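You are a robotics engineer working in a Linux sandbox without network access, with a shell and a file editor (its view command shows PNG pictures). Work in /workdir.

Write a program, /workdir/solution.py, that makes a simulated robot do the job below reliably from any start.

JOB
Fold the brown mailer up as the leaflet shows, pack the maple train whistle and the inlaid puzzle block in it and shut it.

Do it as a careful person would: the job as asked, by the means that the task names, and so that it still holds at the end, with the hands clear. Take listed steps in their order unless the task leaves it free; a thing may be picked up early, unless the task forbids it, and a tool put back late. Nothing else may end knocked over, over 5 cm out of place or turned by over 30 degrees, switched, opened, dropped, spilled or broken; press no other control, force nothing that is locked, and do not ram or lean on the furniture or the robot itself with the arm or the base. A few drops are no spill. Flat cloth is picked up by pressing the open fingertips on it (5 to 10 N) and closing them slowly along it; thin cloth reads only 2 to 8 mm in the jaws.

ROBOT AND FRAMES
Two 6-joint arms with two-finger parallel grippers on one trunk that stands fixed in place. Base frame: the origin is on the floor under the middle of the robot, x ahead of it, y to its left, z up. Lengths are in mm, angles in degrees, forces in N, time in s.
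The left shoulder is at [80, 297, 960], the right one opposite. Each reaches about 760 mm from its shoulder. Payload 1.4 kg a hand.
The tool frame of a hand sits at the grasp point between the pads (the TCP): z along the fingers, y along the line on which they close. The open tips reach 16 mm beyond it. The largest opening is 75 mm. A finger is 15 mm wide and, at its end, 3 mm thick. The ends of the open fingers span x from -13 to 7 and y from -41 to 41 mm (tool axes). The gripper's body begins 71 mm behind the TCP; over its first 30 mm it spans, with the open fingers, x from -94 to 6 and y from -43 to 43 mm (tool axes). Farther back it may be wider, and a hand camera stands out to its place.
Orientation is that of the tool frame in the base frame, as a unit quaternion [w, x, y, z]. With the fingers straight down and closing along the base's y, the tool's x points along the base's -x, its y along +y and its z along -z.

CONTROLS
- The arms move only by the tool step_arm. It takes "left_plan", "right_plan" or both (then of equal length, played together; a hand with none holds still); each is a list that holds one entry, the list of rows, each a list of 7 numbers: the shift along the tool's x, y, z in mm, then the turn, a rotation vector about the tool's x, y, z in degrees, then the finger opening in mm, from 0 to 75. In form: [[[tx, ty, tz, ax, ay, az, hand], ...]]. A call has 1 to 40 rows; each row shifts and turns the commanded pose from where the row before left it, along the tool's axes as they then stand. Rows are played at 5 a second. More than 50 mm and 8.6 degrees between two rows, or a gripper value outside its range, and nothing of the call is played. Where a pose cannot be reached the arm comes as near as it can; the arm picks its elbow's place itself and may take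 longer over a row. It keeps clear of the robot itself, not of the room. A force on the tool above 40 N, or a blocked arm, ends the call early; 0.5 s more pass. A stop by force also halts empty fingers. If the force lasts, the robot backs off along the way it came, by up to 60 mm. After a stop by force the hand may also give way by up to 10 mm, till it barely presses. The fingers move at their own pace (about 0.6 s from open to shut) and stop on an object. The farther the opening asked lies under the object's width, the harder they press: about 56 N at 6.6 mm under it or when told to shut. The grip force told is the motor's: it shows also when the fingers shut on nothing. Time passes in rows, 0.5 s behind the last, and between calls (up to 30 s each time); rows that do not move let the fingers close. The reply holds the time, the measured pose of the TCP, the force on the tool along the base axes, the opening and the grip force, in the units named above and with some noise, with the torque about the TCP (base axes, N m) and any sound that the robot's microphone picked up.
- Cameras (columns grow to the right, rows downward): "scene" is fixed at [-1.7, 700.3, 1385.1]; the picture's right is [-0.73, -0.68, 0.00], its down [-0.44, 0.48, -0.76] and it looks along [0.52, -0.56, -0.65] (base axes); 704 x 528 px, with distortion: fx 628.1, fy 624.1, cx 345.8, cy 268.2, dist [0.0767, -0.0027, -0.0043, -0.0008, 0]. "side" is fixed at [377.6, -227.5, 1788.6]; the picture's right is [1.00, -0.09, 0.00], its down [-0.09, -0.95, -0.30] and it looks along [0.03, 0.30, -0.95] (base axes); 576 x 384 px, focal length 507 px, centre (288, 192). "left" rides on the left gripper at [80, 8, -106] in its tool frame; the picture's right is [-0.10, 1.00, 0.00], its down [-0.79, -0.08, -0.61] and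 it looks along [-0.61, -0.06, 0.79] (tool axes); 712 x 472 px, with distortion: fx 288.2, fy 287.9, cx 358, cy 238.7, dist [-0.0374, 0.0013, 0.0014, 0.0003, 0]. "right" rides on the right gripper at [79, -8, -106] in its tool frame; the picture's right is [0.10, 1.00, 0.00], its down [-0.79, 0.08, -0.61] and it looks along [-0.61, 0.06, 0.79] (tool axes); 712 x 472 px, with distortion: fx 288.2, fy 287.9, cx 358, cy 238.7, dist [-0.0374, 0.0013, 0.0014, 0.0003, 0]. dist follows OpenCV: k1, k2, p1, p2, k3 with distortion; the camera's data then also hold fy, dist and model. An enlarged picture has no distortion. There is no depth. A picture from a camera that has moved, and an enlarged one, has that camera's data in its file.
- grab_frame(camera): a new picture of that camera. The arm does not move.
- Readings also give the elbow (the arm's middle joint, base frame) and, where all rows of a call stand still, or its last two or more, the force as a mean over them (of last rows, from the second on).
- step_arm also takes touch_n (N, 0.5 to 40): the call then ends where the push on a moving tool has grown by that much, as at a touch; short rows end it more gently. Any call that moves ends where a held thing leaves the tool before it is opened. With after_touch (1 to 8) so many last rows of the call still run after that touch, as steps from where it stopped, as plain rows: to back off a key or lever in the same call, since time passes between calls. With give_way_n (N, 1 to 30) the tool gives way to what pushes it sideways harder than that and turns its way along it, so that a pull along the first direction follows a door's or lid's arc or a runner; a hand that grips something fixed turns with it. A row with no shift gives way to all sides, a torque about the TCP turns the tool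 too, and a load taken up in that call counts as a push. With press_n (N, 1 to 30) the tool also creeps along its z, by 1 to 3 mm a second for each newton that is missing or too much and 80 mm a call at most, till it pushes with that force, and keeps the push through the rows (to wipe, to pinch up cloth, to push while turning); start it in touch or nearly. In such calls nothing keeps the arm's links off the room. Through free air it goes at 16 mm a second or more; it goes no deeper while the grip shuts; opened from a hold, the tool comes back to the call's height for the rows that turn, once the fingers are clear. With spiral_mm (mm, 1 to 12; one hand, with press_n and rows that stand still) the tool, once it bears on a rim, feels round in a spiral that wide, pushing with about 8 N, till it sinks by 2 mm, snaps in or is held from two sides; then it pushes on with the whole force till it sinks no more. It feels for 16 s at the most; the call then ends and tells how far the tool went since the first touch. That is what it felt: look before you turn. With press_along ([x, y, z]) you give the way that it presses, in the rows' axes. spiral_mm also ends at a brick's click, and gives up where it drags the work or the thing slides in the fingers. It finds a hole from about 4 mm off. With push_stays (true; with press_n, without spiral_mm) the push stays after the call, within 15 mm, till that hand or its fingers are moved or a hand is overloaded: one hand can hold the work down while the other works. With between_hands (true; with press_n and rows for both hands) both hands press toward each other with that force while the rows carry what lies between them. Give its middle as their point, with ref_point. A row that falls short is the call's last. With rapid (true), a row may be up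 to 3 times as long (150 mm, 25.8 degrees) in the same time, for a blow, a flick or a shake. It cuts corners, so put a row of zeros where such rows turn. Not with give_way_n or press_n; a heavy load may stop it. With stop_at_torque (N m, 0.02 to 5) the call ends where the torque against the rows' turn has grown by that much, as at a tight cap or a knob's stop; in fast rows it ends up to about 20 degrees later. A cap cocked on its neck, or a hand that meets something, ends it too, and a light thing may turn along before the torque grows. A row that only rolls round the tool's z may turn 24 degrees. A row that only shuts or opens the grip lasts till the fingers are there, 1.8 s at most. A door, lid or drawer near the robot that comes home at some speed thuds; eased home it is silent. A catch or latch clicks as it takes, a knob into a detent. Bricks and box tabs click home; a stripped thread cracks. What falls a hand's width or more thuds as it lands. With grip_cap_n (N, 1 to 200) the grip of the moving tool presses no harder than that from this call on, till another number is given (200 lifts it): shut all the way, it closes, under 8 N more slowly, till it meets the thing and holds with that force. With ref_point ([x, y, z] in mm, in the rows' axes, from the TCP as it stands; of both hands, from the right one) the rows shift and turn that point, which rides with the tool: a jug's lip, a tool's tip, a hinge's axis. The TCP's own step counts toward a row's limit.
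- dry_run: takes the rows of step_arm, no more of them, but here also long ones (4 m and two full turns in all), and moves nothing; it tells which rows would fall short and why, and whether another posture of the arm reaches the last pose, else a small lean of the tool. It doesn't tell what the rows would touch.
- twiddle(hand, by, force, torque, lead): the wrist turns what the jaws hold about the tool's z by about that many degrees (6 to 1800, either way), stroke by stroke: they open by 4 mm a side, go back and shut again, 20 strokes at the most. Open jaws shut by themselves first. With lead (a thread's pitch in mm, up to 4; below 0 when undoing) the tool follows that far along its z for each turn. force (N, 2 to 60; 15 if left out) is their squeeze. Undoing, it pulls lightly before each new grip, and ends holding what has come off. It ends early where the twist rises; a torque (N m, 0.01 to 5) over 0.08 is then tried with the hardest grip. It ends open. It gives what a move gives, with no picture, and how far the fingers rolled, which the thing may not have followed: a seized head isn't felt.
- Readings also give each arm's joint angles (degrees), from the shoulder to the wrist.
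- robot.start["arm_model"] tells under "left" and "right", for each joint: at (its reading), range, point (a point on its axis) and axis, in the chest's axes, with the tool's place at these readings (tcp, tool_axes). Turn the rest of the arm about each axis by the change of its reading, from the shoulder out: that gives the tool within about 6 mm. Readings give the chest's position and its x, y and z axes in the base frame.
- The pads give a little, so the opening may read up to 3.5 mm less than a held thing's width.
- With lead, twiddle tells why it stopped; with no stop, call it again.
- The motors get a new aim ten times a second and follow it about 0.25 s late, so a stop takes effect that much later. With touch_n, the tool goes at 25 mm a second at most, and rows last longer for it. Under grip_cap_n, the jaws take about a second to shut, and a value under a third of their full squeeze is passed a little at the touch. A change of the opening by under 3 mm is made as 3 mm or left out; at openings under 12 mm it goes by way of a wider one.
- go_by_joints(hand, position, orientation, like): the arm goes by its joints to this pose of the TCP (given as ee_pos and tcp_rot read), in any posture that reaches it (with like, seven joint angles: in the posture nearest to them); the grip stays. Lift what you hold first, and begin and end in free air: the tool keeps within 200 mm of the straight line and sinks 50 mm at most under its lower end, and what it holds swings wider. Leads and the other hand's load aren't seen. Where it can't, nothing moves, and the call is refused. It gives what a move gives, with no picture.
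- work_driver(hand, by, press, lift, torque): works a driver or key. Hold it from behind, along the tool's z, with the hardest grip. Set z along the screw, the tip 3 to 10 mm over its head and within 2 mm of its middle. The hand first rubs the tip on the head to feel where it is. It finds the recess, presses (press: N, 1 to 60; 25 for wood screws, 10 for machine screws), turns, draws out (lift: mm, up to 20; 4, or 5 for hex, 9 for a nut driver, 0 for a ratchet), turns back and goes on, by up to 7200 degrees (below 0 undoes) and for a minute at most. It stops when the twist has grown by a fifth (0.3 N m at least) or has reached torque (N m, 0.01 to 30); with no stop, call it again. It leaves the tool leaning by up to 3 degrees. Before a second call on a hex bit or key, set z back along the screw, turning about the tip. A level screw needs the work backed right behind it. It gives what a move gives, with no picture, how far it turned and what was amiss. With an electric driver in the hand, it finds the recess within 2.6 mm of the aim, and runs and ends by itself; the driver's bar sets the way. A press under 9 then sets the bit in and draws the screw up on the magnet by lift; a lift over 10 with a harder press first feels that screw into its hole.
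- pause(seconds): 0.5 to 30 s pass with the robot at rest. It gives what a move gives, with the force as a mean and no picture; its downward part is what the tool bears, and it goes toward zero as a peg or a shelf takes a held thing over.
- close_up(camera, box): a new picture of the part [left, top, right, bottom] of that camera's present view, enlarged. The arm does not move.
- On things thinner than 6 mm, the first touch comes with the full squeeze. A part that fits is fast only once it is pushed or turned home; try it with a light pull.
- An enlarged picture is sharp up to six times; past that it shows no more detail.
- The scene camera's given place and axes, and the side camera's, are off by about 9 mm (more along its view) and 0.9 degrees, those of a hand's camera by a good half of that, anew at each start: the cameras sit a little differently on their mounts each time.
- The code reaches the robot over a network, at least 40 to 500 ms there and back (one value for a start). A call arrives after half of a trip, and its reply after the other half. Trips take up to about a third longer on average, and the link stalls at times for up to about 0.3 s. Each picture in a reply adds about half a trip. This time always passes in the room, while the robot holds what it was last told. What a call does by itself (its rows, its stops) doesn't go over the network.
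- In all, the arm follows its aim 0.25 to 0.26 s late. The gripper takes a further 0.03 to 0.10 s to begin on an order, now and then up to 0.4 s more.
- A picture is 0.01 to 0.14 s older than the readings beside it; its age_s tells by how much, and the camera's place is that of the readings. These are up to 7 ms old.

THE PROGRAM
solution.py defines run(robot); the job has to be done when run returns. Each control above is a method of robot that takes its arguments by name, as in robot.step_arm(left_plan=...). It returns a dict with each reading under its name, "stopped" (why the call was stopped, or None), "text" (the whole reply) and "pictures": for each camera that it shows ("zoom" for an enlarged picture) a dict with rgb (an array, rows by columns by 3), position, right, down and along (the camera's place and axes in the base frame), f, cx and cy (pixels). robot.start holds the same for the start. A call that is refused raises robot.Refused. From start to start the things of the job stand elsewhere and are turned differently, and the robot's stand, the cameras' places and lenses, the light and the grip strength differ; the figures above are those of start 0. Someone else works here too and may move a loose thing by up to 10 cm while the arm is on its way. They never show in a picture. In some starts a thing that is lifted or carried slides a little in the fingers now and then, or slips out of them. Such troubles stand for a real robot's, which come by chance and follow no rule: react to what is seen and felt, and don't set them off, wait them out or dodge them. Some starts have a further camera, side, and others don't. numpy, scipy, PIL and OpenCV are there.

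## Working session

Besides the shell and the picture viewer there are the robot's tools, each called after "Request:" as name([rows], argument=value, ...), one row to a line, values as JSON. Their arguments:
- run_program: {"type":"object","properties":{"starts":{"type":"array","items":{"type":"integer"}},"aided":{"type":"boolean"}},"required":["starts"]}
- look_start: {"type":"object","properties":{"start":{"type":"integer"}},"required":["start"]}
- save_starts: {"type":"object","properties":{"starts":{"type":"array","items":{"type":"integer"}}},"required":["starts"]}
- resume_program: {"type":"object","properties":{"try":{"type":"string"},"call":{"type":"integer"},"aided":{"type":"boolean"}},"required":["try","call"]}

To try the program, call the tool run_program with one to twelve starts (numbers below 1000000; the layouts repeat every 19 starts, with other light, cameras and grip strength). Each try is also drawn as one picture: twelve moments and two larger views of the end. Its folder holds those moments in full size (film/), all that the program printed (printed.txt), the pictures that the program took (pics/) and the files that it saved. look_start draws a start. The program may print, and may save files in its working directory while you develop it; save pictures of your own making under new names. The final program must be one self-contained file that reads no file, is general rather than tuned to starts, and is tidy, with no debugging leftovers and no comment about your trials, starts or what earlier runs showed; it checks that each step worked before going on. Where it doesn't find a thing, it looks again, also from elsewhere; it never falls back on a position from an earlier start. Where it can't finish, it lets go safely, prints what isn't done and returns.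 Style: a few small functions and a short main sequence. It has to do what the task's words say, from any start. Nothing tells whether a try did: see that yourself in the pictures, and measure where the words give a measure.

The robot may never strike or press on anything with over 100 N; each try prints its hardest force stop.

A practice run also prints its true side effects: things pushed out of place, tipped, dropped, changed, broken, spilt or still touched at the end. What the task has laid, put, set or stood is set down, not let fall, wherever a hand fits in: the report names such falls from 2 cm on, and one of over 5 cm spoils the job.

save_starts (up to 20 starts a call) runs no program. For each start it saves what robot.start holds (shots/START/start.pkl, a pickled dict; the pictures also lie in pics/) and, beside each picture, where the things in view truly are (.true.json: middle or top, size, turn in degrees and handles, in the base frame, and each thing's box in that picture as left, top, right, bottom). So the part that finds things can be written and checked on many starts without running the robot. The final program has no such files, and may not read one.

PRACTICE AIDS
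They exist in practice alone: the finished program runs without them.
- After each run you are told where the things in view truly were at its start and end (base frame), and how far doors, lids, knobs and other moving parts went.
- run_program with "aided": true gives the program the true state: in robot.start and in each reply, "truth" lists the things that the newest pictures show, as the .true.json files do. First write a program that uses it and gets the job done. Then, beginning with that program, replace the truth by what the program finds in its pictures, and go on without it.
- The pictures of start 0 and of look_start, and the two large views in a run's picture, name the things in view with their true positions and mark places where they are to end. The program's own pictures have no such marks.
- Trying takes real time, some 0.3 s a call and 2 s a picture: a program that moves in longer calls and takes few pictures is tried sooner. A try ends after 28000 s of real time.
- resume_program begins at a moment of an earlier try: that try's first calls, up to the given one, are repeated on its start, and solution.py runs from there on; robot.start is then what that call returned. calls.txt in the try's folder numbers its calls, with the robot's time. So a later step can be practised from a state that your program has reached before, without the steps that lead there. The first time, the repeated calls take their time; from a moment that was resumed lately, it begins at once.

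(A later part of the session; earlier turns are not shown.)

```bash
cd /workdir; cat src/a_geometry.py src/b_arm.py src/c_mailer.py
```

```text
"""Fold a roll-end mailer (FEFCO 0427), pack a whistle and a puzzle block in it and shut it.

Lengths are in mm, angles in degrees, forces in N; a pose is a 4 x 4 matrix. The mailer's own frame
lies on the table under the middle of its floor, x toward the lid and y to the left.
"""
import re
from collections.abc import Callable
from contextlib import contextmanager, suppress
from copy import deepcopy
from dataclasses import dataclass, replace
from functools import cache, cached_property

import cv2
import numpy as np
from scipy.ndimage import gaussian_filter1d, map_coordinates
from scipy.spatial.distance import cdist
from scipy.spatial.transform import Rotation

X, Y, Z = np.eye(3)
TABLE = 740.0


class Unfinished(Exception):
    """A step that could not be made to work."""


class Astray(Unfinished):
    """Things are not as a motion was planned for; it is broken off, to be planned anew."""

    def __str__(self):
        return "things are not where they were seen"


# ---------------------------------------------------------------- geometry

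def vec(*values):
    return np.array(values, float)


def unit(v):
    return v / np.linalg.norm(v, axis=-1, keepdims=True)


def dot(a, b):
    return (a * b).sum(-1)


def turn(axis, angle):
    return Rotation.from_rotvec(np.multiply.outer(angle, axis), degrees=True).as_matrix()


def pose(position=(0, 0, 0), rotation=np.eye(3)):
    matrix = np.zeros(np.broadcast_shapes(np.shape(position)[:-1], rotation.shape[:-2]) + (4, 4))
    matrix[..., :3, :3], matrix[..., :3, 3], matrix[..., 3, 3] = rotation, position, 1
    return matrix


def inverse(matrix):
    return pose(-matrix[:3, :3].T @ matrix[:3, 3], matrix[:3, :3].T)


def apply(matrix, points):
    shift = matrix[..., :3, 3] if np.ndim(points) == 1 else matrix[..., None, :3, 3]
    return np.asarray(points, float) @ matrix[..., :3, :3].swapaxes(-1, -2) + shift


def on_table(place):
    """The pose for a place on the table: x, y and heading."""
    return pose(np.multiply(place, (1, 1, 0)) + TABLE * Z, turn(Z, np.asarray(place)[..., 2]))


def from_twist(twist):
    return pose(twist[..., :3], turn(twist[..., 3:], 1))


def to_twist(matrix):
    return np.concatenate([matrix[..., :3, 3], Rotation.from_matrix(matrix[..., :3, :3]).as_rotvec(degrees=True)], -1)


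def axes_from(z, x):
    y = unit(np.cross(z, x))
    return np.stack([np.cross(y, unit(z)), y, unit(z)], -1)


def aim(heading, pitch, roll=0):
    """Tool axes with the fingers toward a heading, pitched below level; unrolled, they close sideways."""
    return turn(Z, heading) @ turn(Y, pitch - 90) @ np.diag([-1.0, 1, -1]) @ turn(Z, roll)


def cos_sin(angle):
    return np.cos(np.radians(angle)), np.sin(np.radians(angle))


def between(a, b, angle):
    """The direction at an angle from one direction toward another, square to it."""
    cos, sin = cos_sin(np.expand_dims(angle, -1))
    return cos * a + sin * b


def grid(*ranges):
    """All combinations of some values, as one flat array for each range."""
    return [values.ravel() for values in np.meshgrid(*ranges, indexing="ij")]


def wrapped(angle, period=360):
    return (angle + period / 2) % period - period / 2
# ---------------------------------------------------------------- arm kinematics

LEFT, RIGHT = 1, -1
HAND = {LEFT: "left", RIGHT: "right"}
UPPER_ARM, FOREARM, ELBOW_BEND, WRIST_LINK = 264.0, 252.2, 13.77, 74.0
WRIST = vec(-44, 0, -166.3)                      # the wrist's centre in the tool frame
JOINT_LOW, JOINT_HIGH = vec(-147, -87, 30, -87, 3, -117), vec(172, 117, 174, 87, 177, 117)
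STIFFNESS = vec(80, 80, 80, 12, 12, 12)          # N m / rad
FRICTION_LAG = vec(0.17, 0.58, 0.2, 0.15, 0.3, 0.3)
DROOP = vec(0, -0.6, 0, 0, 0, 0)                 # what the commands must make up for the arm's weight
SAG = vec(0, 0.14, 0, 0.3, 0.7, 0.5) / 100       # hidden bend for each mm of the gripper's lever
FINGERTIP = vec(5, 0, 15.5)
PLATFORM_FRONT, PLATFORM_TOP = 162.0, 872.0     # the plate that the arms stand on


def shoulder(side):
    return vec(60, 300 * side, 960)


def linkage(side, joints):
    """A point on each joint's axis, these axes, and the tool's pose, for one set of angles or many."""
    swing, upper, elbow, pitch, yaw, roll = np.moveaxis(joints, -1, 0)
    forward, hand = between(X, Y, -side * swing), upper + elbow + pitch
    across = np.cross(Z, forward)
    root = shoulder(side) + 20 * forward
    middle = root + UPPER_ARM * between(Z, forward, upper)
    bend = middle + FOREARM * between(Z, forward, upper + elbow - ELBOW_BEND)
    wrist = bend + WRIST_LINK * between(Z, forward, hand)
    fingers = between(between(Z, forward, hand), across, side * (yaw - 90))
    tool = axes_from(fingers, between(Z, forward, hand + 90)) @ turn(Z, -side * roll)
    points = np.broadcast_arrays(shoulder(side), root, middle, bend, wrist, wrist)
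    axes = np.broadcast_arrays(-side * Z, across, across, across, side * between(Z, forward, hand - 90), -side * fingers)
    return np.stack(points, -2), np.stack(axes, -2), pose(wrist - tool @ WRIST, tool)


def solve_joints(side, tool):
    """Joint angles for a tool pose; out of reach, the elbow's angle comes out below its limit."""
    wrist = apply(tool, WRIST) - shoulder(side)
    heading = np.degrees(np.arctan2(wrist[..., 1], wrist[..., 0]))
    forward, thumb, fingers = between(X, Y, heading), tool[..., :3, 0], tool[..., :3, 2]
    hand = (np.degrees(np.arctan2(dot(fingers, forward), fingers[..., 2])) + 45) % 360 - 45
    rise, run = cos_sin(hand)
    out, up = dot(wrist, forward) - 20 - WRIST_LINK * run, wrist[..., 2] - WRIST_LINK * rise
    stretch = (out ** 2 + up ** 2 - UPPER_ARM ** 2 - FOREARM ** 2) / (2 * UPPER_ARM * FOREARM)
    elbow = np.arccos(np.clip(stretch, -1, 1))
    upper = np.degrees(np.arctan2(out, up) - np.arctan2(FOREARM * np.sin(elbow), UPPER_ARM + FOREARM * np.cos(elbow)))
    elbow = np.degrees(elbow) + ELBOW_BEND
    yaw = np.degrees(np.arcsin(np.clip(dot(fingers, np.cross(Z, forward)), -1, 1)))
    unrolled = between(Z, forward, hand + 90)
    roll = np.degrees(np.arctan2(dot(np.cross(unrolled, thumb), fingers), dot(unrolled, thumb)))
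    return np.stack([-side * heading, upper, elbow, hand - upper - elbow, 90 + side * yaw, -side * roll], -1)


def joint_torques(side, joints, force, point):
    """Torques (N mm) with which the joints exert a force at a point given in the tool frame."""
    points, axes, tool = linkage(side, joints)
    return np.cross(axes, apply(tool, point)[..., None, :] - points) @ force


def sag(side, joints):
    return SAG * joint_torques(side, joints, -Z, (-40, 0, -100))


def true_pose(side, joints, errors):
    """Where the tool is at these readings; errors are six joint offsets and a shift."""
    return pose(errors[..., 6:9]) @ linkage(side, joints + errors[..., :6] + sag(side, joints))[2]


def readings_for(side, tool, errors):
    joints = solve_joints(side, pose(-errors[6:9]) @ tool) - errors[:6]
    return joints - sag(side, joints)


def joint_margin(joints):
    return np.minimum(joints - JOINT_LOW, JOINT_HIGH - joints).min(-1)
# ---------------------------------------------------------------- the mailer's shape

BOARD = 3.0
CREASE_RANGE = {"front": (-1, 125), "back": (-1, 125), "lid": (-60, 92), "tuck": (-30, 130), "outer": (-1, 95),
                "inner": (-2, 90), "ear": (-30, 135), "wing": (-30, 176)}


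@dataclass
class Panel:
    parent: str
    hinge: np.ndarray      # a point on the crease, in the flat blank
    axis: np.ndarray
    corners: np.ndarray    # convex outline in the flat blank, counter-clockwise


def make_panels():
    def panel(parent, hinge, axis, corners):
        hull = cv2.convexHull(np.float32(corners))[:, 0]
        return Panel(parent, vec(*hinge, BOARD / 2), axis, hull.astype(float))

    def mirrored(corners, sx, sy):
        return [(sx * x, sy * y) for x, y in corners]

    def wide(corners):
        return corners + mirrored(corners, 1, -1)

    def long(corners, side):
        return mirrored(corners, 1, side) + mirrored(corners, -1, side)

    ear = [(62, 95), (116, 95), (114, 125.5), (100, 150.3), (66, 150.3), (62, 147)]
    wing = [(121.5, 88), (227, 88), (209.5, 137.5), (170.5, 137.5), (154, 129.5), (141, 121), (132, 113),
            (126, 105), (122.3, 96)]
    panels = {
        "floor": panel("", (0, 0), X, wide([(59, 98.2), (-59, 98.2)])),
        "front": panel("floor", (-59, 0), Y, wide([(-59, 95.7), (-118.3, 95.7)])),
        "back": panel("floor", (59, 0), -Y, wide([(59, 95.7), (118.5, 95.7)])),
        "lid": panel("back", (118.3, 0), -Y, wide([(118.5, 88), (233.7, 88)])),
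        "tuck": panel("lid", (233.7, 0), -Y, wide([(233.7, 82.7), (264, 82.7), (276, 80), (284, 71), (286.5, 60)])),
    }
    for side, name in HAND.items():
        for part, parent, crease, corners in (
                ("outer", "floor", 98.2, long([(60.6, 98.2), (60.6, 157.5)], side)),
                ("rim", f"{name} outer", 157.3, long([(56.6, 157.5), (56.6, 164)], side)),
                ("inner", f"{name} rim", 164, long([(56.3, 164), (53.6, 222)], side)),
                ("front ear", "front", 95, mirrored(ear, -1, side)),
                ("back ear", "back", 95, mirrored(ear, 1, side)),
                ("wing", "lid", 87.7, mirrored(wing, 1, side))):
            panels[f"{name} {part}"] = panel(parent, (0, side * crease), side * X, corners)
    return panels


PANELS = make_panels()
FOLDED_BY = {name: name.replace("rim", "inner") for name in list(PANELS)[1:]}     # both creases of a rim bend alike
HINGES = list(dict.fromkeys(FOLDED_BY.values()))


def springs_back_to(angle):
    """Where a crease comes to rest after it has been folded this far."""
    return 0.57 * angle - 6.6


def crease_turn(name, angles):
    fold = turn(PANELS[name].axis, angles[FOLDED_BY[name]])
    return pose(PANELS[name].hinge - fold @ PANELS[name].hinge, fold)


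def panel_pose(name, angles):
    """The pose that takes a panel from the flat blank to where it is when the creases are at these angles."""
    return np.eye(4) if name == "floor" else panel_pose(PANELS[name].parent, angles) @ crease_turn(name, angles)


def panel_poses(place, angles):
    poses = {"floor": place}
    for name in FOLDED_BY:
        poses[name] = poses[PANELS[name].parent] @ crease_turn(name, angles)
    return poses


@cache
def carried_by(crease):
    """For each panel, whether it turns with the one that is joined on at this crease."""
    return sum((carried_by(name) for name in PANELS if PANELS[name].parent == crease), np.isin(list(PANELS), crease))


def hanging_on(hinges):
    return np.any([carried_by(name) & (hinge in hinges) for name, hinge in FOLDED_BY.items()], 0)


def edge_normals(corners):
    edges = np.roll(corners, -1, 0) - corners
    return unit(np.column_stack([edges[:, 1], -edges[:, 0]]))


NORMALS = {name: edge_normals(panel.corners) for name, panel in PANELS.items()}


def outside_by(name, points):
    """How far points of the flat blank's plane lie outside a panel (below zero: inside)."""
    return (points[..., :2] @ NORMALS[name].T - (PANELS[name].corners * NORMALS[name]).sum(1)).max(-1)


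def outline_samples(spacing=4.0):
    """Points along all panels' borders: (panel's number, point, outward normal, number of the crease it lies on or 0)."""
    samples = []
    for number, (name, panel) in enumerate(PANELS.items()):
        for start, end, normal in zip(panel.corners, np.roll(panel.corners, -1, 0), NORMALS[name]):
            count = max(1, int(np.linalg.norm(end - start) / spacing))
            for point in start + np.outer((np.arange(count) + 0.5) / count, end - start):
                joined = [k for k, other in enumerate(PANELS) if outside_by(other, point + normal) < 0.3 and other != name]
                tab = name.endswith("inner") and abs(point[1]) > 221 and 19 < abs(point[0]) < 43
                point = point + (3 * tab + 1.1 * bool(joined)) * normal
                if not (name == "front" and point[0] < -118 and abs(point[1]) < 12):
                    samples.append((number, (*point, 0), (*normal, 0), max(number, *joined) if joined else 0))
    for x in np.r_[-41:-20:spacing, 21:42:spacing]:
        for y, inward in ((89.7, 1), (94.6, -1), (-89.7, -1), (-94.6, 1)):
            samples.append((0, (x, y, 0), (0, inward, 0), 0))
    return [np.array(column) for column in zip(*samples)]


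SAMPLE_PANEL, SAMPLE_POINT, SAMPLE_NORMAL, SAMPLE_CREASE = outline_samples()
CORNER_POINT = np.array([(*corner, BOARD / 2, 1) for panel in PANELS.values() for corner in panel.corners])
CORNER_PANEL = np.repeat(np.arange(len(PANELS)), [len(panel.corners) for panel in PANELS.values()])
FIRST_CORNER = np.searchsorted(CORNER_PANEL, np.arange(len(PANELS)))
NEXT_CORNER = np.concatenate([np.roll(each, -1) for each in np.split(np.arange(len(CORNER_PANEL)), FIRST_CORNER[1:])])


def mailer_points(place, angles):
    """The outline's points in the base frame."""
    poses = np.array(list(panel_poses(place, angles).values()))[SAMPLE_PANEL]
    return dot(poses[:, :3, :3], SAMPLE_POINT[:, None]) + poses[:, :3, 3]
```

```bash
cd /workdir; cat src/d_vision.py
```

```text
# ---------------------------------------------------------------- pictures

class Picture:
    """A camera's picture, with the arm's readings if the camera rides on a hand."""

    def __init__(self, camera, data, arm=None):
        self.camera, self.data, self.side = camera, data, arm and arm.side
        self.nominal = pose(data["position"], axes_from(vec(*data["along"]), vec(*data["right"])))
        if arm:
            self.joints, self.mount = arm.joints, inverse(arm.reading) @ self.nominal
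        rgb = blurred(data["rgb"], 0.6)
        red, green, blue = rgb.transpose(2, 0, 1)
        self.size, self.bright, self.tan = vec(*red.shape[::-1]), rgb.max(2), red - blue + 0.15 * green
        dark = np.uint8((self.bright < 68) & (red - blue < 0.25 * red + 6))
        self.blocked = cv2.dilate(cv2.morphologyEx(dark, cv2.MORPH_OPEN, np.ones((7, 7))), np.ones((7, 7)))
        red, green, blue = np.log(blurred(rgb, 0.8) + 4).transpose(2, 0, 1)
        warmth, tint = red - blue, green - (red + blue) / 2
        grey = (abs(warmth + 0.05) < 0.2) & (abs(tint) < 0.05) & (self.bright > 110)
        self.warmth, self.tint = (each - np.median(np.r_[each[grey], 0]) for each in (warmth, tint))
        self.brown = np.clip(self.warmth / 0.16 - 0.6, 0, 1) * (self.tint > -0.03) * (self.tint < 0.2)

    @cached_property
    def lines(self):
        """For each of eight directions, how clearly an edge runs square to it near each pixel."""
        down, right = np.gradient(blurred(np.log(np.maximum(self.tan, 0) + 25), 0.9))
        across = [abs(cos * right + sin * down) for cos, sin in zip(*np.float32(cos_sin(np.arange(8) * 22.5)))]
        return np.array([blurred(cv2.dilate(np.clip((across[k] - 1.5 * across[k - 4]) * 30 - 0.2, 0, 1), np.ones((3, 3))), 1.3)
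                         for k in range(8)])

    def place(self, errors):
        held = true_pose(self.side, self.joints, errors) @ self.mount if self.side else self.nominal
        return held @ from_twist(errors[..., -12:-6]) @ from_twist(errors[..., -6:])

    def pixels(self, local):
        """Pixels of points given in the camera's frame."""
        depth = np.maximum(local[..., 2], 1e-3)
        x, y = local[..., 0] / depth, local[..., 1] / depth
        k1, k2, p1, p2, k3 = self.data.get("dist", [0] * 5)
        r2 = np.minimum(x * x + y * y, 4)
        gain = 1 + r2 * (k1 + r2 * (k2 + r2 * k3))
        x, y = x * gain + 2 * p1 * x * y + p2 * (r2 + 2 * x * x), y * gain + p1 * (r2 + 2 * y * y) + 2 * p2 * x * y
        return np.stack([self.data["cx"] + self.data["f"] * x,
                         self.data["cy"] + self.data.get("fy", self.data["f"]) * y], -1)

    def block(self, centres, radii):
        """Leave out what lies behind some balls, given in the camera's frame."""
        for centre, radius, pixel in zip(centres, radii, self.pixels(centres)):
            if centre[2] > 2 * radius and (abs(centre[:2]) < 1.5 * centre[2]).all():
                cv2.circle(self.blocked, np.int32(pixel), int(self.data["f"] * radius / centre[2]), 1, -1)

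    def at(self, image, pixels, *layer):
        columns, rows = np.moveaxis(np.clip(pixels + 0.5, 0, self.size - 1).astype(int), -1, 0)
        return image[(*layer, rows, columns)]

    def shows(self, pixels):
        return (abs(pixels - self.size / 2) < self.size / 2 - 3).all(-1) & (self.at(self.blocked, pixels) == 0)


def blurred(image, sigma):
    return cv2.GaussianBlur(np.float32(image), (0, 0), sigma)


@dataclass
class Outline:
    """Points on the borders of a thing's faces, as a camera would see them."""
    index: np.ndarray
    points: np.ndarray         # in the camera's frame
    pixels: np.ndarray
    normals: np.ndarray
    weights: np.ndarray        # zero where a point is hidden
    free: np.ndarray           # nothing of the thing itself lies behind the point

    def seen(self):
        return Outline(*(values[self.weights > 0] for values in vars(self).values()))


def project(picture, index, points, outward, along, seen, free):
    pixels = picture.pixels(points)
    tangents = picture.pixels(points + along) - pixels
    normals = unit(tangents[..., ::-1] * (1, -1) + 1e-9)
    normals *= np.sign(dot(picture.pixels(points + outward) - pixels, normals))[..., None]
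    weights = seen * (points[..., 2] > 30) * np.minimum(np.linalg.norm(tangents, axis=-1) * 1.5, 1)
    return Outline(index, points, pixels, normals, weights, free)


def mailer_outline(picture, camera, place, angles, without=(), every=1):
    """The mailer's outline in a picture; with a stack of places or of angles, a stack of outlines."""
    poses = np.stack(np.broadcast_arrays(*panel_poses(inverse(camera) @ place, angles).values()), -3)
    normals, origins = poses[..., :3, 2], poses[..., :3, 3]
    depths = dot(normals, origins) + BOARD / 2
    counted = ~hanging_on(without)
    index = np.flatnonzero(counted[SAMPLE_PANEL])[::every]
    panel, inner_face = poses[..., SAMPLE_PANEL[index], :3, :], depths[..., SAMPLE_PANEL[index]] < 0
    x, y, z, origin = np.moveaxis(panel, -1, 0)
    middle = x * SAMPLE_POINT[index, :1] + y * SAMPLE_POINT[index, 1:2] + z * BOARD / 2 + origin
    outward = x * SAMPLE_NORMAL[index, :1] + y * SAMPLE_NORMAL[index, 1:2]
    points = middle + z * BOARD * (inner_face[..., None] - 0.5)
    folded = np.stack(np.broadcast_arrays(180, *map(angles.get, FOLDED_BY.values())), -1)[..., SAMPLE_CREASE[index]] > 40
    seen = (abs(dot(z, unit(points))) > 0.12) & folded & ((SAMPLE_CREASE[index] == 0) | ~inner_face)
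    edge, spots = vec(PLATFORM_FRONT + 4, 0, PLATFORM_TOP) - camera[:3, 3], points @ camera[:3, :3].T
    seen &= (edge[0] * spots[..., 2] > edge[2] * spots[..., 0]) | (spots[..., 2] > edge[2])
    rays, corners = np.float32(points + outward), dot(poses[..., CORNER_PANEL, :3, :], CORNER_POINT[:, None])
    sides = np.cross(corners, corners[..., NEXT_CORNER, :]) * np.sign(depths[..., CORNER_PANEL, None])
    hit = np.logical_and.reduceat(rays @ np.float32(sides).swapaxes(-1, -2) > 0, FIRST_CORNER, -1) & counted
    hit &= SAMPLE_PANEL[index, None] != np.arange(len(PANELS))
    nearer = abs(rays @ normals.swapaxes(-1, -2)) > abs(depths[..., None, :])
    return project(picture, index, points, outward, np.cross(z, outward), seen & ~(hit & nearer).any(-1), ~hit.any(-1))


def evidence(picture, outline):
    """How much the picture speaks for each point of the mailer's outline (below zero: against it)."""
    pixels, normals, free = outline.pixels, outline.normals, outline.free
    direction = np.round(np.arctan2(normals[..., 1], normals[..., 0]) * 8 / np.pi).astype(int) % 8
    inside, outside, far_inside, far_outside = (picture.at(picture.brown, pixels + step * normals) for step in (-2.5, 4, -7, 9))
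    colours = np.where(free, inside - 0.3 - 0.7 * outside + 0.4 * (far_inside - far_outside - 1), inside + 0.5 * outside - 1.5)
    return outline.weights * picture.shows(pixels) * (picture.at(picture.lines, pixels, direction) - 0.35 + colours)


def edge_offsets(picture, outline, reaches):
    """For each outline point, how far along its normal the face ends, and whether it clearly does."""
    steps = np.arange(-reaches.max(initial=0) - 3, reaches.max(initial=0) + 3.1, 0.5)
    line = outline.pixels[:, None] + steps[:, None] * outline.normals[:, None]
    profile = map_coordinates(picture.tan, [line[..., 1], line[..., 0]], order=1, mode="nearest")
    drop = -2 * gaussian_filter1d(profile, 1.5, axis=1, order=1)
    drop = np.where(outline.free[:, None], drop, abs(drop)) * picture.shows(line) * (abs(steps) <= reaches[:, None])
    best = np.clip((drop * np.exp(-0.5 * (steps / reaches[:, None]) ** 2)).argmax(1), 1, len(steps) - 2)
    before, peak, after = (drop[np.arange(len(best)), best + k] for k in (-1, 0, 1))
    offsets = steps[best] + 0.25 * np.clip((before - after) / (before - 2 * peak + after - 1e-9), -1, 1)
    return offsets, peak > 3


# ---------------------------------------------------------------- what is known from the pictures

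EDGE_NOISE = 1.8                                 # pixels; generous, since neighbouring points err alike
SHAKE = vec(0.8, 0.8, 0.8, 0.15, 0.15, 0.15)     # what the model leaves unexplained in one picture
ARM_DOUBT = np.r_[0.5, 0.8, 0.8, 3, 1.3, 2.5, 15, 8, 5, 3.5, 3.5, 5, 0.4, 0.4, 0.4, SHAKE]
ARM_DRIFT = np.r_[0.05, 0.1, 0.1, 0.2, 0.2, 0.2, np.zeros(15)]       # from one posture to the next
SCENE_DOUBT = np.r_[6, 6, 12, 0.6, 0.6, 0.6, SHAKE]


class Belief:
    """A Gaussian estimate of the arms' and cameras' errors, the mailer's place and its crease angles."""

    def __init__(self):
        doubts = {"left": ARM_DOUBT, "right": ARM_DOUBT, "scene": SCENE_DOUBT, "place": vec(15, 15, 2),
                  **{name: vec(0.05) for name in HINGES}}
        ends = np.cumsum([len(doubt) for doubt in doubts.values()])
        self.slots = {name: np.arange(end - len(doubts[name]), end) for name, end in zip(doubts, ends)}
        self.mean, self.free = np.zeros(ends[-1]), []      # the creases that may have moved between two looks
        self.covariance = np.diag(np.concatenate(list(doubts.values())) ** 2)

    def __getitem__(self, name):
        values = self.mean[self.slots[name]]
        return values if len(values) > 1 else values[0]

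    def __setitem__(self, name, value):
        self.mean[self.slots[name]] = value

    def doubt(self, name):
        return np.sqrt(np.diag(self.covariance)[self.slots[name]]).max()

    def reset(self, name, value, doubt):
        slots = self.slots[name][-np.size(value):]
        self.mean[slots] = value
        self.covariance[slots, :] = self.covariance[:, slots] = 0
        self.covariance[slots, slots] = np.square(doubt)

    def loosen(self, name, doubt):
        self.covariance[self.slots[name], self.slots[name]] += np.square(doubt)

    def slacken(self, place, creases):
        self.loosen("place", place)
        for hinge in self.free:
            self.loosen(hinge, creases)

    def fix(self, angles):
        """Take note that some creases can move no more."""
        for hinge, angle in angles.items():
            self.reset(hinge, angle, 0.05)
        self.free = [hinge for hinge in self.free if hinge not in angles]

    def adopt(self, other):
        self.mean, self.covariance = other.mean, other.covariance

    def expect(self, angles=(), doubt=15):
        """Take note of what a motion should have done; it may also have shifted the mailer."""
        self.loosen("place", (4, 4, 2))
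        for name, angle in dict(angles).items():
            self.reset(name, angle, doubt)

    @contextmanager
    def supposing(self, changes):
        known = self.mean.copy()
        for name, value in changes.items():
            self[name] = value
        yield
        self.mean = known

    @property
    def place(self):
        return on_table(self["place"])

    @property
    def angles(self):
        return {name: self[name] for name in HINGES}

    def camera(self, picture):
        return picture.place(self[picture.camera])

    def outline(self, picture, angles=(), **options):
        return mailer_outline(picture, self.camera(picture), self.place, {**self.angles, **dict(angles)}, **options)

    def slopes(self, picture, outline):
        """How far each outline point moves along its normal for a unit change of each unknown."""
        back, errors, local = inverse(self.camera(picture)), self[picture.camera], outline.points
        by_local = np.stack([dot(picture.pixels(local + 0.01 * axis) - outline.pixels, outline.normals) / 0.01
                             for axis in (X, Y, Z)], 1)

        def by_turning(frame, axis, centre):
            return np.radians(dot(np.cross(frame[:3, :3] @ axis, local - apply(frame, centre)), by_local))

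        slopes = np.zeros((len(local), len(self.mean)))
        twists = to_twist(back @ picture.place(errors + 0.01 * np.eye(len(errors)))) / 0.01
        slopes[:, self.slots[picture.camera]] = -np.hstack([by_local, np.radians(np.cross(local, by_local))]) @ twists.T
        slopes[:, self.slots["place"]] = np.column_stack([by_local @ back[:3, :2], by_turning(back @ self.place, Z, 0 * Z)])
        for name, panel in list(panel_poses(back @ self.place, self.angles).items())[1:]:
            moved = carried_by(name)[SAMPLE_PANEL[outline.index]]
            slopes[:, self.slots[FOLDED_BY[name]][0]] += moved * by_turning(panel, PANELS[name].axis, PANELS[name].hinge)
        return slopes

    def refine(self, pictures, prior, slack):
        """From a guess that is within some mm, fit the outline to the pictures' edges."""
        information = np.linalg.inv(prior.covariance)
        for share in (1, 0.6, 0.35, 0.2, 0.1, 0.05):
            parts = []
            for picture in pictures:
                outline = self.outline(picture).seen()
                reaches = np.minimum(2.5 + share * slack * picture.data["f"] / outline.points[:, 2], 40)
                offsets, clear = edge_offsets(picture, outline, reaches)
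                parts.append((self.slopes(picture, outline), reaches, offsets, clear * outline.weights * (0.3 + 0.7 * outline.free)))
            slopes, reaches, offsets, clear = map(np.concatenate, zip(*parts))
            change = np.zeros_like(self.mean)
            for narrowing in (2, 3, 4, 6):
                scales = np.maximum(0.6, reaches / narrowing)
                weights = clear / (1 + ((offsets - slopes @ change) / scales) ** 2) ** 2 / EDGE_NOISE ** 2
                total = information + slopes.T @ (slopes * weights[:, None])
                change = np.linalg.solve(total, slopes.T @ (weights * offsets) + information @ (prior.mean - self.mean))
            self.mean += change
            for hinge in HINGES:
                self[hinge] = np.clip(self[hinge], *CREASE_RANGE[hinge.split()[-1]])
        self.covariance = np.linalg.inv(total)

    def seek(self, pictures, reach, swing, step, without=()):
        """Try places all round the present one, and take the one that the pictures speak for most."""
        shifts = np.column_stack(grid(*[np.arange(-reach, reach + 1, step)] * 2, [0]))
        turns = np.arange(-swing, swing + 0.1, step / 3)
        scores = np.zeros((len(turns), len(shifts)))
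        for picture in pictures:
            camera = self.camera(picture)
            for score, place in zip(scores, on_table(self["place"] + np.outer(turns, Z))):
                outline = mailer_outline(picture, camera, place, self.angles, without, every=step).seen()
                moved = picture.pixels(np.float32(outline.points + (shifts @ camera[:3, :3])[:, None]))
                score += evidence(picture, replace(outline, pixels=moved)).sum(-1) * step
        scores -= np.hypot(np.linalg.norm(shifts, axis=1), 3 * turns[:, None]) * 0.2
        best_turn, best_shift = np.unravel_index(scores.argmax(), scores.shape)
        self["place"] += shifts[best_shift] + turns[best_turn] * Z

    def merit(self, pictures, angles=(), without=()):
        """The evidence for the whole outline, in which each patch of a picture counts only once."""
        total = 0
        for picture in pictures:
            outline = self.outline(picture, angles, without=without, every=2)
            patches = np.atleast_2d(np.clip(outline.pixels // 10, 0, 79).astype(int) @ (1, 80))
            patches += 6400 * np.arange(len(patches))[:, None]
            crowd = np.bincount(patches.ravel(), outline.weights.ravel())[patches]
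            total += (evidence(picture, outline) / np.maximum(crowd, 1)).sum(-1)
        return total

    def scan(self, pictures, hinge, prior, span, step, without=()):
        """Try the angles of a crease, where an unexpected one has to be clearly better; gives the best one's score."""
        angles = np.unique(np.clip(self[hinge] + np.arange(-span, span + 1, step), *CREASE_RANGE[hinge.split()[-1]]))
        scores = self.merit(pictures, {hinge: angles}, without) - prior.surprise(hinge, angles)
        self[hinge] = angles[scores.argmax()]
        return scores.max()

    def scan_pair(self, pictures, hinge, next_hinge, prior, without):
        """Try two creases together, since a panel between two others shows little of itself."""
        def score(angle):
            self[hinge] = angle
            return self.scan(pictures, next_hinge, prior, 180, 6, without) - prior.surprise(hinge, angle)

        score(max(np.arange(*CREASE_RANGE[hinge.split()[-1]], 4), key=score))

    def surprise(self, hinge, angle):
        return 1.5 * np.log1p(((angle - self[hinge]) / max(self.doubt(hinge), 3)) ** 2)

    def support(self, pictures, panels=np.ones(len(PANELS), bool)):
        """The evidence for some panels' outline, and how much of that outline is in view."""
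        outlines = [self.outline(picture) for picture in pictures]
        return sum(np.array([evidence(picture, outline), outline.weights * picture.shows(outline.pixels)])
                   for picture, outline in zip(pictures, outlines)) @ panels[SAMPLE_PANEL]

    def attempt(self, pictures, reach, swing, step):
        """A new estimate: the place first, then the creases from the floor outward, then all together."""
        guess = deepcopy(self)
        loose = [hinge for hinge in HINGES if self.doubt(hinge) > 1]
        doubtful = [hinge for hinge in loose if self.doubt(hinge) > 6]
        guess.seek(pictures, reach, swing, step, doubtful)
        for again in (False, True):
            prior = deepcopy(self)
            for count, hinge in enumerate(loose, 1):
                later = [other for other in loose[count:] if other in doubtful and not again]
                next_hinge = hinge.replace("outer", "inner").replace("lid", "tuck")
                if hinge in doubtful and next_hinge in later:
                    later.remove(next_hinge)
                    guess.scan_pair(pictures, hinge, next_hinge, self, later)
                guess.scan(pictures, hinge, self, 180 if hinge in doubtful else 16, 2, later)
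            for name in ("place", *loose):
                prior.loosen(name, np.maximum(abs(guess[name] - self[name]) - 2 * self.doubt(name), 0))
            guess.refine(pictures, prior, 8)
            found, seen = guess.support(pictures, np.transpose([hanging_on([hinge]) for hinge in HINGES]))
            doubtful = loose = [hinge for hinge, poor in zip(HINGES, found < 0.3 * seen - 2) if hinge in doubtful or poor and hinge in loose]
        return guess, *guess.support(pictures)


# ---------------------------------------------------------------- the tray and the things to pack

LYING = 11.0                   # the height of a thing's middle above the table


@dataclass
class Thing:
    """A rectangular thing that lies flat."""
    name: str
    size: np.ndarray
    rim: float                 # how far above its middle its outline shows
    shade: Callable            # gives for a picture a layer that is higher on the thing than round it
    enough: float              # the share of its outline that has to show
    spot: float = 0            # where it is to go, along the mailer's x
    pose: np.ndarray = None

    def distance(self, points):
        if self.pose is None:
            return points[..., 2] - TABLE
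        return np.linalg.norm(np.maximum(abs(apply(inverse(self.pose), points)) - self.size / 2, 0), axis=-1)

    def locate(self, picture, camera, near, reach):
        """Look for the outline round a point of the table; takes note of its place if enough of it shows."""
        shade, place, swing = self.shade(picture), vec(*near[:2], 0), 90
        sides = [(out, along * share) for out, along in ((X, Y), (-X, Y), (Y, X), (-Y, X))
                 for share in np.linspace(-0.38, 0.38, int(2 + 6 * along @ self.size / self.size[0]))]
        outward, along = np.transpose(sides, (1, 0, 2))
        border = (outward / 2 + along) * self.size + (LYING + self.rim) * Z
        for step in (self.size[0] / 25 + 1.5, 2, 0.7):
            shifts = np.arange(-reach, reach + 0.1, step)
            places = place + np.column_stack(grid(shifts, shifts, np.arange(-swing, swing, 120 * step / self.size[0])))
            frames = np.float32(inverse(camera) @ on_table(places))
            inner, outer = (picture.pixels(apply(frames, border + way * max(step, 2.5) * outward)) for way in (-1, 1))
            inside = picture.at(shade, inner)
            contrast = np.tanh(np.minimum(inside, np.quantile(inside, 0.35, 1)[:, None]) - picture.at(shade, outer))
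            scores = (contrast * picture.shows(inner)).mean(1)
            place, reach, swing = places[scores.argmax()], 2 * step, 240 * step / self.size[0]
        self.score = scores.max()
        if scores.max() > self.enough:
            self.pose = on_table(place) @ pose(LYING * Z)
        return scores.max() > self.enough


def teal(picture):
    return 3 * np.clip(picture.tint - picture.warmth, 0, 1)


def pale(picture):
    return 3 * np.log(picture.bright + 20) + np.minimum(picture.warmth, 0.2)


def ruddy(picture):
    return 5 * np.clip(np.minimum(picture.warmth, 0.35) - 5 * picture.tint, 0, 0.5)


def make_things():
    return (Thing("tray", vec(200, 160, 22), -3, teal, 0.4), Thing("whistle", vec(110, 32, 17), 8.5, pale, 0.55, 31),
            Thing("puzzle block", vec(75, 48, 17), 0, ruddy, 0.4, -17))
```

```bash
cd /workdir; cat src/e_rig.py; cat dev/harness.py
```

```text
# ---------------------------------------------------------------- moving the arms

@dataclass
class Way:
    """A waypoint: the tool's true pose, the opening, and a force for the fingertips to exert there."""
    tool: np.ndarray
    opening: float
    push: tuple = (0, 0, 0)
    at: tuple = tuple(FINGERTIP)       # where the force acts, in the tool frame

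    def shifted(self, shift):
        return replace(self, tool=pose(shift) @ self.tool, push=(0, 0, 0))

    def within(self, frame):
        """This waypoint, given in a frame, in the base frame."""
        return Way(frame @ self.tool, self.opening, frame[:3, :3] @ vec(*self.push))

    def toward(self, other, share):
        twist = to_twist(inverse(self.tool) @ other.tool)
        tool = self.tool @ from_twist(share * twist)
        tip = (1 - share) * apply(self.tool, FINGERTIP) + share * apply(other.tool, FINGERTIP)
        tool[:3, 3] += tip - apply(tool, FINGERTIP)
        return Way(tool, (1 - share) * self.opening + share * other.opening,
                   (1 - share) * vec(*self.push) + share * vec(*other.push), other.at)


def steps_between(start, end, pace, turn_pace):
    twist = to_twist(inverse(start) @ end)
    return int(np.ceil(max(np.linalg.norm(twist[:3]) / pace, np.linalg.norm(twist[3:]) / turn_pace, 1e-3)))


class Arm:
    """One arm: its last readings, the waypoint it is bound for and the command that takes it there."""

    def __init__(self, side, belief, reply):
        self.side, self.name, self.belief = side, HAND[side], belief
        self.read(reply)
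        self.opening = min(self.width, 75.0)
        self.trim = np.zeros(6)
        self.load = np.zeros((0, 4))             # balls that fill what it carries
        self.restart()

    def read(self, reply):
        w, x, y, z = reply[f"{self.name}_tcp_rot"]
        self.reading = pose(reply[f"{self.name}_ee_pos"], Rotation.from_quat([x, y, z, w]).as_matrix())
        self.joints = solve_joints(self.side, self.reading)
        self.width, self.squeeze = reply[f"{self.name}_gripper_width"], reply[f"{self.name}_finger_force"]
        self.force = vec(*reply.get(f"{self.name}_mean force", reply[f"{self.name}_contact_force"]))

    def restart(self, command=None):
        """Go on from where a motion has ended early; after a stop, the robot takes the readings for its command."""
        self.command, self.goal, self.push = self.joints if command is None else command, self.joints, (0, 0, 0)
        self.heading, self.unsure = np.zeros(6), True

    def tool_at(self, joints):
        return true_pose(self.side, joints, self.belief[self.name])

    def joints_for(self, tool):
        return readings_for(self.side, tool, self.belief[self.name])

    @property
    def tool(self):
        return self.tool_at(self.joints)

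    @property
    def holds(self):
        return self.opening == 0 and self.width > 0.8

    @property
    def way(self):
        return Way(self.tool_at(self.goal), self.opening, self.push)

    def command_for(self, way):
        """Joint command for the next waypoint, ahead of it by the friction's lag and the springs' give."""
        joints = np.clip(self.joints_for(way.tool), JOINT_LOW, JOINT_HIGH)
        self.heading = np.clip(self.heading + (joints - self.goal) / 0.25, -1, 1)
        self.goal, self.push, self.opening = joints, way.push, way.opening * (way.opening > 12)
        give = np.degrees(joint_torques(self.side, joints, vec(*way.push), way.at) / 1000 / STIFFNESS)
        return np.clip(joints + give + FRICTION_LAG * self.heading + self.trim, JOINT_LOW, JOINT_HIGH)


class Rig:
    """The robot: both arms, the cameras and what has been learnt from them."""

    def __init__(self, robot):
        self.robot, self.belief = robot, Belief()
        self.clicks, self.seated = 0, set()              # the clicks heard, and the side walls pressed home
        self.arms = {side: Arm(side, self.belief, robot.start) for side in HAND}
        self.left, self.right = self.arms[LEFT], self.arms[RIGHT]
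        self.tray, *self.items = make_things()
        self.near_end, self.far_end = 200.0, 600.0       # between these x the table is known to be free

    def call(self, control, **arguments):
        try:
            reply = getattr(self.robot, control)(**arguments)
        except self.robot.Refused as refusal:
            return {"stopped": "refused", "text": str(refusal)}
        self.clicks += reply["text"].count("click")
        if "left_ee_pos" in reply:
            for arm in self.arms.values():
                arm.read(reply)
        return reply

    def picture(self, camera):
        """A new picture, in which what the arms and their loads hide is marked."""
        holder = {arm.name: arm for arm in self.arms.values()}.get(camera)
        picture = Picture(camera, self.call("grab_frame", camera=camera)["pictures"][camera], holder)
        self.belief.reset(camera, 0 * SHAKE, SHAKE)
        back = inverse(self.belief.camera(picture))
        for arm in self.arms.values():
            centres, radii = arm_balls(arm, arm.joints, arm.width)
            if arm is holder:
                centres, radii = apply(arm.tool, arm.load[:, :3]), arm.load[:, 3]
            picture.block(apply(back, centres), radii)
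        return picture

    def learn(self, picture, reach=0, swing=0, step=4):
        """Fit the flat blank to a picture, and with it the camera's errors; tells whether the blank was made out."""
        guess = deepcopy(self.belief)
        guess.seek([picture], reach, swing, step)
        guess.refine([picture], self.belief, 8 + min(reach / 4, 20))
        found, seen = guess.support([picture])
        log(f"learn {picture.camera} {found:.0f}/{seen:.0f}")
        if found > max(0.45 * seen, 30):
            self.belief.adopt(guess)
        return found > max(0.45 * seen, 30)

    def study(self, pictures):
        """Make out the mailer's place and creases, nearby or else farther off; tells whether that has succeeded."""
        self.belief.slacken((3, 3, 1), 2)
        guess, found, seen = self.belief.attempt(pictures, 20, 8, 4)
        if found < 0.45 * seen:
            guess, found, seen = max((guess, found, seen), self.belief.attempt(pictures, 112, 32, 8), key=lambda each: each[1])
        self.fit = found, seen
        if found > 0.33 * seen:
            self.belief.adopt(guess)
        return found > 0.33 * seen

    def glance(self, arm):
        """Correct the estimate from where a hand is, just before it touches the mailer."""
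        picture = self.picture(arm.name)
        self.belief.loosen(arm.name, ARM_DRIFT)
        self.belief.slacken((0.5, 0.5, 0.2), 1)
        guess = deepcopy(self.belief)
        guess.refine([picture], self.belief, 8)
        found, seen = guess.support([picture])
        self.fit = found, seen
        if found < 0.3 * seen - 20:
            raise Astray
        if found > max(0.3 * seen, 15):
            self.belief.adopt(guess)

    def crease(self, hinge, expected):
        """A crease's angle as both hands see it from where they are."""
        self.belief.expect({hinge: expected}, 25)
        return self.belief.attempt([self.picture(name) for name in HAND.values()], 20, 8, 4)[0][hinge]

    def spot(self, picture, thing, near, reach):
        return thing.locate(picture, self.belief.camera(picture), near, reach)

    def other(self, arm):
        return self.arms[-arm.side]

    def move(self, paths, pace=35, rest=1, again=2, **options):
        """Play the waypoints of one or both arms together, at so many mm a row; go on after a stop that has passed."""
        rows, legs, commands = {arm: [] for arm in paths}, [], {arm: [arm.command] for arm in paths}
        for leg in range(max(map(len, paths.values()))):
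            spans = {arm: (arm.way, path[min(leg, len(path) - 1)]) for arm, path in paths.items()}
            count = max(steps_between(start.tool, end.tool, pace, min(7, pace / 2)) for start, end in spans.values())
            for step in range(1, count + 1):
                self.add_rows(rows, commands, {arm: start.toward(end, step / count) for arm, (start, end) in spans.items()})
            legs += [leg] * (max(map(len, rows.values())) - len(legs))
        for arm in rows:
            rows[arm] += [[0.0] * 6 + [float(arm.opening)]] * rest
        for first in range(0, len(legs) + rest, 40):
            reply = self.call("step_arm", **{f"{arm.name}_plan": [rows[arm][first:first + 40]] for arm in rows}, **options)
            if reply["stopped"] or "out of reach" in reply["text"]:
                found = re.search(r"row (\d+)", reply["text"])
                row = min(first + (int(found[1]) - 1 if found else 0), len(legs) - 1)
                for arm in rows:
                    arm.restart(None if reply["stopped"] else np.mean(commands[arm][row:row + 2], 0))
                if not (reply["stopped"] and again) or max(np.linalg.norm(arm.force) for arm in rows) > 20:
                    return False
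                left = {arm: path[min(legs[row], len(path) - 1):] for arm, path in paths.items()}
                return self.move(left, min(pace, 15), rest, again - 1, **options)
        return True

    @staticmethod
    def add_rows(rows, commands, ways):
        spans = {arm: (arm.command, arm.command_for(way)) for arm, way in ways.items()}
        count = max(steps_between(linkage(arm.side, start)[2], linkage(arm.side, end)[2], 45, 8)
                    for arm, (start, end) in spans.items())
        for arm, (start, end) in spans.items():
            commands[arm] += list(np.linspace(start, end, count + 1)[1:])
            tools = linkage(arm.side, np.array(commands[arm][-count - 1:]))[2]
            rows[arm] += [[*to_twist(inverse(before) @ after).tolist(), float(arm.opening)]
                          for before, after in zip(tools, tools[1:])]
            arm.command = end

    def settle(self, *arms, within=1.2, most=3):
        """Correct the commands, by so many degrees at most, until the fingertips read where they are bound."""
        for _ in range(4):
            off = [arm for arm in arms
                   if np.linalg.norm(apply(arm.tool, FINGERTIP) - apply(arm.way.tool, FINGERTIP)) > within]
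            if not off:
                return
            for arm in off:
                arm.trim = np.clip(arm.trim + 0.8 * (arm.goal - arm.joints), -most, most)
            self.move({arm: [arm.way] for arm in off})
"""dev harness round the core: logging, truth, marks for resume"""
import traceback,sys,os,re,pickle,copy,builtins,glob,time
sys.path.insert(0,'/workdir/dev')
import core
from core import *
import model, geo
np.set_printoptions(precision=1,suppress=True,linewidth=190)
def log(*a):
    with open('log.txt','a') as f: builtins.print(*a,file=f)
core.log=log
def say(*a): log(*a); builtins.print(*a)
TRUE={'front wall':'front','back wall':'back','lid':'lid','tuck flap':'tuck'}
SHORT={'front':'F','back':'B','lid':'lid','tuck':'tuck'}
for s,k in (('left','L'),('right','R')):
    for a,b_,c in (('outer wall','outer','O'),('wall top','rim','T'),('inner wall','inner','I'),('front ear','front ear','f'),('back ear','back ear','b'),('lid wing','wing','W')):
        TRUE[f'{s} {a}']=f'{s} {b_}'; SHORT[f'{s} {b_}']=k+c
def tied(a):
    a={k:a.get(k,0.) for k in FOLDED_BY}
    for s in HAND.values(): a[s+' inner']=(a[s+' inner']+a.pop(s+' rim'))/2
    return a
class Dev(Rig):
    watch=0; touching=(); gauge=np.zeros(3); fit=(0,0)
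    def __init__(s,robot):
        super().__init__(robot); s.n=0; s.truth={}; s.marks={}; s.note(robot.start); s.t=0; s.keep=[]
    def note(s,r):
        for t in r.get('truth',[]) or []: s.truth[t['name'].replace('brown mailer ','')]=t
    def call(s,control,**k):
        s.n+=1
        if s.robot is None:
            grips=any(fr.name in('pinch','flatten','pack') for fr in traceback.extract_stack()) and not any(fr.name=='travel' for fr in traceback.extract_stack())
            for a in s.arms.values():
                a.joints=a.goal; a.reading=linkage(a.side,a.goal)[2]
                if a.opening or f'{a.name}_plan' in k and (a.width>2 or grips): a.width=a.opening or 2*grips
            if sys._getframe(3).f_code.co_name in('fold_side','latch'):
                a=sys._getframe(3).f_locals['arm']; a.width=a.opening or 8
            fr=sys._getframe()
            while fr and fr.f_code.co_name not in('pack',): fr=fr.f_back
            if fr and 'arm' in fr.f_locals and fr.f_locals['arm'].opening==0: fr.f_locals['arm'].width=fr.f_locals['item'].size[1]-1
            if any(fr.name in('latch',) for fr in traceback.extract_stack()): s.clicks+=.2
            return {'stopped':None,'text':''}
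        r=super().call(control,**k)
        if r.get('stopped')=='refused': log('REFUSED',s.n,r['text']); s.n-=1; return r
        s.note(r); s.t=r.get('time',s.t)
        with open('trace.txt','a') as f:
            for a in s.arms.values():
                if f'{a.name}_plan' in k:
                    q=np.delete(r[f'{a.name}_joint angles'],2)
                    builtins.print(s.n,[fr.name for fr in traceback.extract_stack()][-5:-3],a.name[0],'goal',a.goal,'cmd',a.command-a.goal,'got',a.joints-a.goal,'real',q-a.joints,'F',a.force.round(),'T',r[f'{a.name}_wrist_torque'],f'w{a.width:.0f}',file=f)
        if control not in('grab_frame','close_up'):
            for l in r['text'].split('\n'):
                if l.strip() and not re.match(r'(time|stops so far|left_|right_|chest|(left|right) joints allow)',l): log('   >>',s.n,l[:260])
        return r
    def picture(s,camera):
        if s.robot is None: return
        p=super().picture(camera)
        os.makedirs('obs',exist_ok=True)
        data={k:v for k,v in p.data.items() if k!='rgb'}
        pickle.dump(dict(n=s.n,camera=camera,why=sys._getframe(1).f_code.co_name,data=data,reading={a.side:a.reading for a in s.arms.values()},width={a.side:a.width for a in s.arms.values()},load={a.side:a.load for a in s.arms.values()},belief=copy.deepcopy(s.belief),truth=copy.deepcopy(s.truth)),open(f'obs/{s.n:03d}.pkl','wb'))
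        return p
    def move(s,paths,*a,**k):
        worst=(99,); cur={arm:arm.way for arm in s.arms.values()}; low=(99,)
        for leg in range(max(map(len,paths.values()))):
            nxt={arm:(paths[arm][min(leg,len(paths[arm])-1)] if arm in paths else cur[arm]) for arm in cur}
            for arm in paths:
                q=arm.joints_for(nxt[arm].tool); low=min(low,(round(joint_margin(q)),leg,arm.name,q.round().tolist()))
            if np.linalg.norm(nxt[s.left].tool[:3,3]-nxt[s.right].tool[:3,3])<330 and (leg%2==0 or leg==max(map(len,paths.values()))-1):
                worst=min(worst,(round(model.arm_gap(nxt[s.left].tool,nxt[s.left].opening,nxt[s.right].tool,nxt[s.right].opening)),leg))
            cur=nxt
        for arm in paths:
            g=min(model.body_gap(arm.name,w.tool) for w in paths[arm][::2]+paths[arm][-1:])
            if g<5: log('!! platform',s.n+1,arm.name,round(g))
        for arm in paths:
            if s.watch:
                g=s.gaps(arm,paths[arm][-1],s.watch); g={k:v for k,v in g.items() if k not in s.touching}
                if g: log('!! near',s.n+1,arm.name,g)
        if worst[0]<8: log('!! hands gap',s.n+1,worst)
        if low[0]<0: log('!! reach',s.n+1,low)
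        return super().move(paths,*a,**k)
    def settle(s,*arms,**k):
        super().settle(*arms,**k)
        if s.robot is not None:
            for a in arms:
                with open('trim.txt','a') as f: builtins.print(a.side,*a.goal.round(2),*(a.command-a.joints).round(2),*a.heading.round(2),file=f)
    def true_angles(s): return {TRUE[k]:t['now'] for k,t in s.truth.items() if k in TRUE}
    def true_place(s):
        m=s.truth['brown mailer']; return vec(*m['centre'][:2],wrapped(m['yaw']+90,180))
    def state(s):
        if 'brown mailer' not in s.truth: return ''
        a=s.true_angles(); m=s.truth['brown mailer']
        box=[k for k in FOLDED_BY if k not in('lid','tuck') and 'wing' not in k]
        if all(abs(a.get(k,0)-90)<5 for k in('front','back')): a['front']=a['back']=90.01
        if all(abs(a.get(k,0)-90)<5 for k in box): a={k:v for k,v in a.items() if k not in box}
        for side in HAND.values():
            mine=[k for k in box if k.startswith(side)]
            if all(abs(a.get(k,0)-90)<5 for k in mine): a={k:v for k,v in a.items() if k not in mine}
        return ' '.join(f'{SHORT[k]}={a[k]:.0f}' for k in FOLDED_BY if abs(a.get(k,0))>2.5 and a[k]!=90.01)+f" | {s.true_place()} z{m['centre'][2]:.0f} t{m.get('tilt')}"
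    def tip(s,arm,finger=0): return apply(inverse(s.belief.place)@arm.tool,FINGERTIP+finger*(arm.width/2+1)*Y)
    def st(s,tag,*arms,finger=0):
        log(f'[{s.n}] {tag}',*[f'{a.name[0]}{s.tip(a,finger)} F{(s.belief.place[:3,:3].T@a.force).round().astype(int)} w{a.width:.0f}/{getattr(a,"squeeze",0):.0f}' for a in arms],s.state())
    def mark(s,name):
        if name=='get_bearings' and s.truth: s.set_gauge()
        s.marks[name]=pickle.dumps({k:v for k,v in s.__dict__.items() if k not in('robot','marks')})
        pickle.dump(s.marks,open('marks.pkl','wb')); log('MARK',name,s.n,f't={s.t:.0f}',s.state(),time.strftime('%H:%M'))
    def believed(s):
        a=s.belief.angles; return ' '.join(f'{SHORT[k]}={a[k]:.0f}' for k in s.belief.free if abs(a[k])>3.5)+f" | {s.belief['place'].round()}"
    def wrong(s,lim=6):
        if 'brown mailer' not in s.truth: return ''
        a=tied(s.true_angles()); e=s.belief['place']-s.true_place()-s.gauge
        return (f'!! off {e} ' if abs(e).max()>4 else '')+' '.join(f"?{SHORT[k]}={s.belief[k]:.0f}/{a[k]:.0f}" for k in HINGES if abs(s.belief[k]-a[k])>lim)
    def sync_items(s):
        for it,n in zip(s.items,('maple train whistle','inlaid puzzle block')):
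            t=s.truth.get(n)
            if t: it.pose=pose(vec(*t['centre']),turn(Z,t['yaw']))
    def study(s,pictures):
        if s.robot is None:
            for k in HINGES: s.belief.reset(k,s.belief[k],.05)
            return True
        ok=super().study(pictures); log(f'[{s.n}] t={s.t:.0f}','seen' if ok else '!! UNSEEN',f'{s.fit[0]/max(s.fit[1],1):.2f}',s.believed(),s.wrong()); return ok
    def learn(s,*a):
        return s.robot is None or super().learn(*a)
    def glance(s,arm):
        if s.robot is None: return
        before=s.tip(arm)
        try: super().glance(arm)
        except Astray: log(f'[{s.n}] !! ASTRAY glance',s.fit[0].round(),s.fit[1].round(),s.wrong()); raise
        log(f'[{s.n}] glance {s.fit[0]:.0f}/{s.fit[1]:.0f}',s.tip(arm)-before,s.wrong())
    def crease(s,hinge,expected):
        a=expected if s.robot is None else super().crease(hinge,expected); log(f'[{s.n}] crease',hinge,round(a)); return a
    def spot(s,picture,thing,near,reach):
        if s.robot is None:
            thing.score=1
            if sys._getframe(1).f_code.co_name=='pack': thing.pose=pose(near)
            return True
        before=thing.pose; ok=super().spot(picture,thing,near,reach)
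        if thing is not s.tray or before is None or np.linalg.norm(before[:2,3]-thing.pose[:2,3])>15:
            log(f'[{s.n}] spot',thing.name,f'{thing.score:.2f}',*((thing.pose[:2,3],round(to_twist(thing.pose)[5])) if ok else ('!! not seen',)))
        return ok
    def set_gauge(s): s.gauge=s.belief['place']-s.true_place(); log('gauge',s.gauge)
    def gaps(s,arm,way=None,lim=8):
        M=arm.tool if way is None else way.tool
        return model.box_gaps(M,arm.width if way is None else way.opening,{SHORT[k]:v for k,v in s.belief.angles.items()},s.belief.place,arm.name,lim)
def resume(robot,run,name):
    marks=pickle.load(open(glob.glob(f'/workdir/runs/{run}*')[0]+'/marks.pkl','rb'))
    s=Dev.__new__(Dev); s.__dict__.update(pickle.loads(marks[name])); s.robot=robot; s.marks={name:marks[name]}; s.far_end=getattr(s,'far_end',710); s.seated=getattr(s,'seated',set())
    for a in s.arms.values() if robot else ():
        before=a.reading; a.read(robot.start) if 'left_ee_pos' in robot.start else None
        if abs(before-a.reading).max()>1: say('RESUME MISMATCH',a.name,before[:3,3],a.reading[:3,3])
    return s
def steps(rig,first='get_bearings',last='shut_lid'):
    names=[f.__name__ for f in STEPS.values()]
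    for n in names[names.index(first):names.index(last)+1]: getattr(core,n)(rig); rig.mark(n)
def guarded(rig,*steps):
    try:
        for step in steps: step(rig)
        say('DONE',rig.state() or rig.believed())
    except Unfinished as e: say('UNFINISHED',e,rig.state() or rig.believed()); clear_hands(rig)
```

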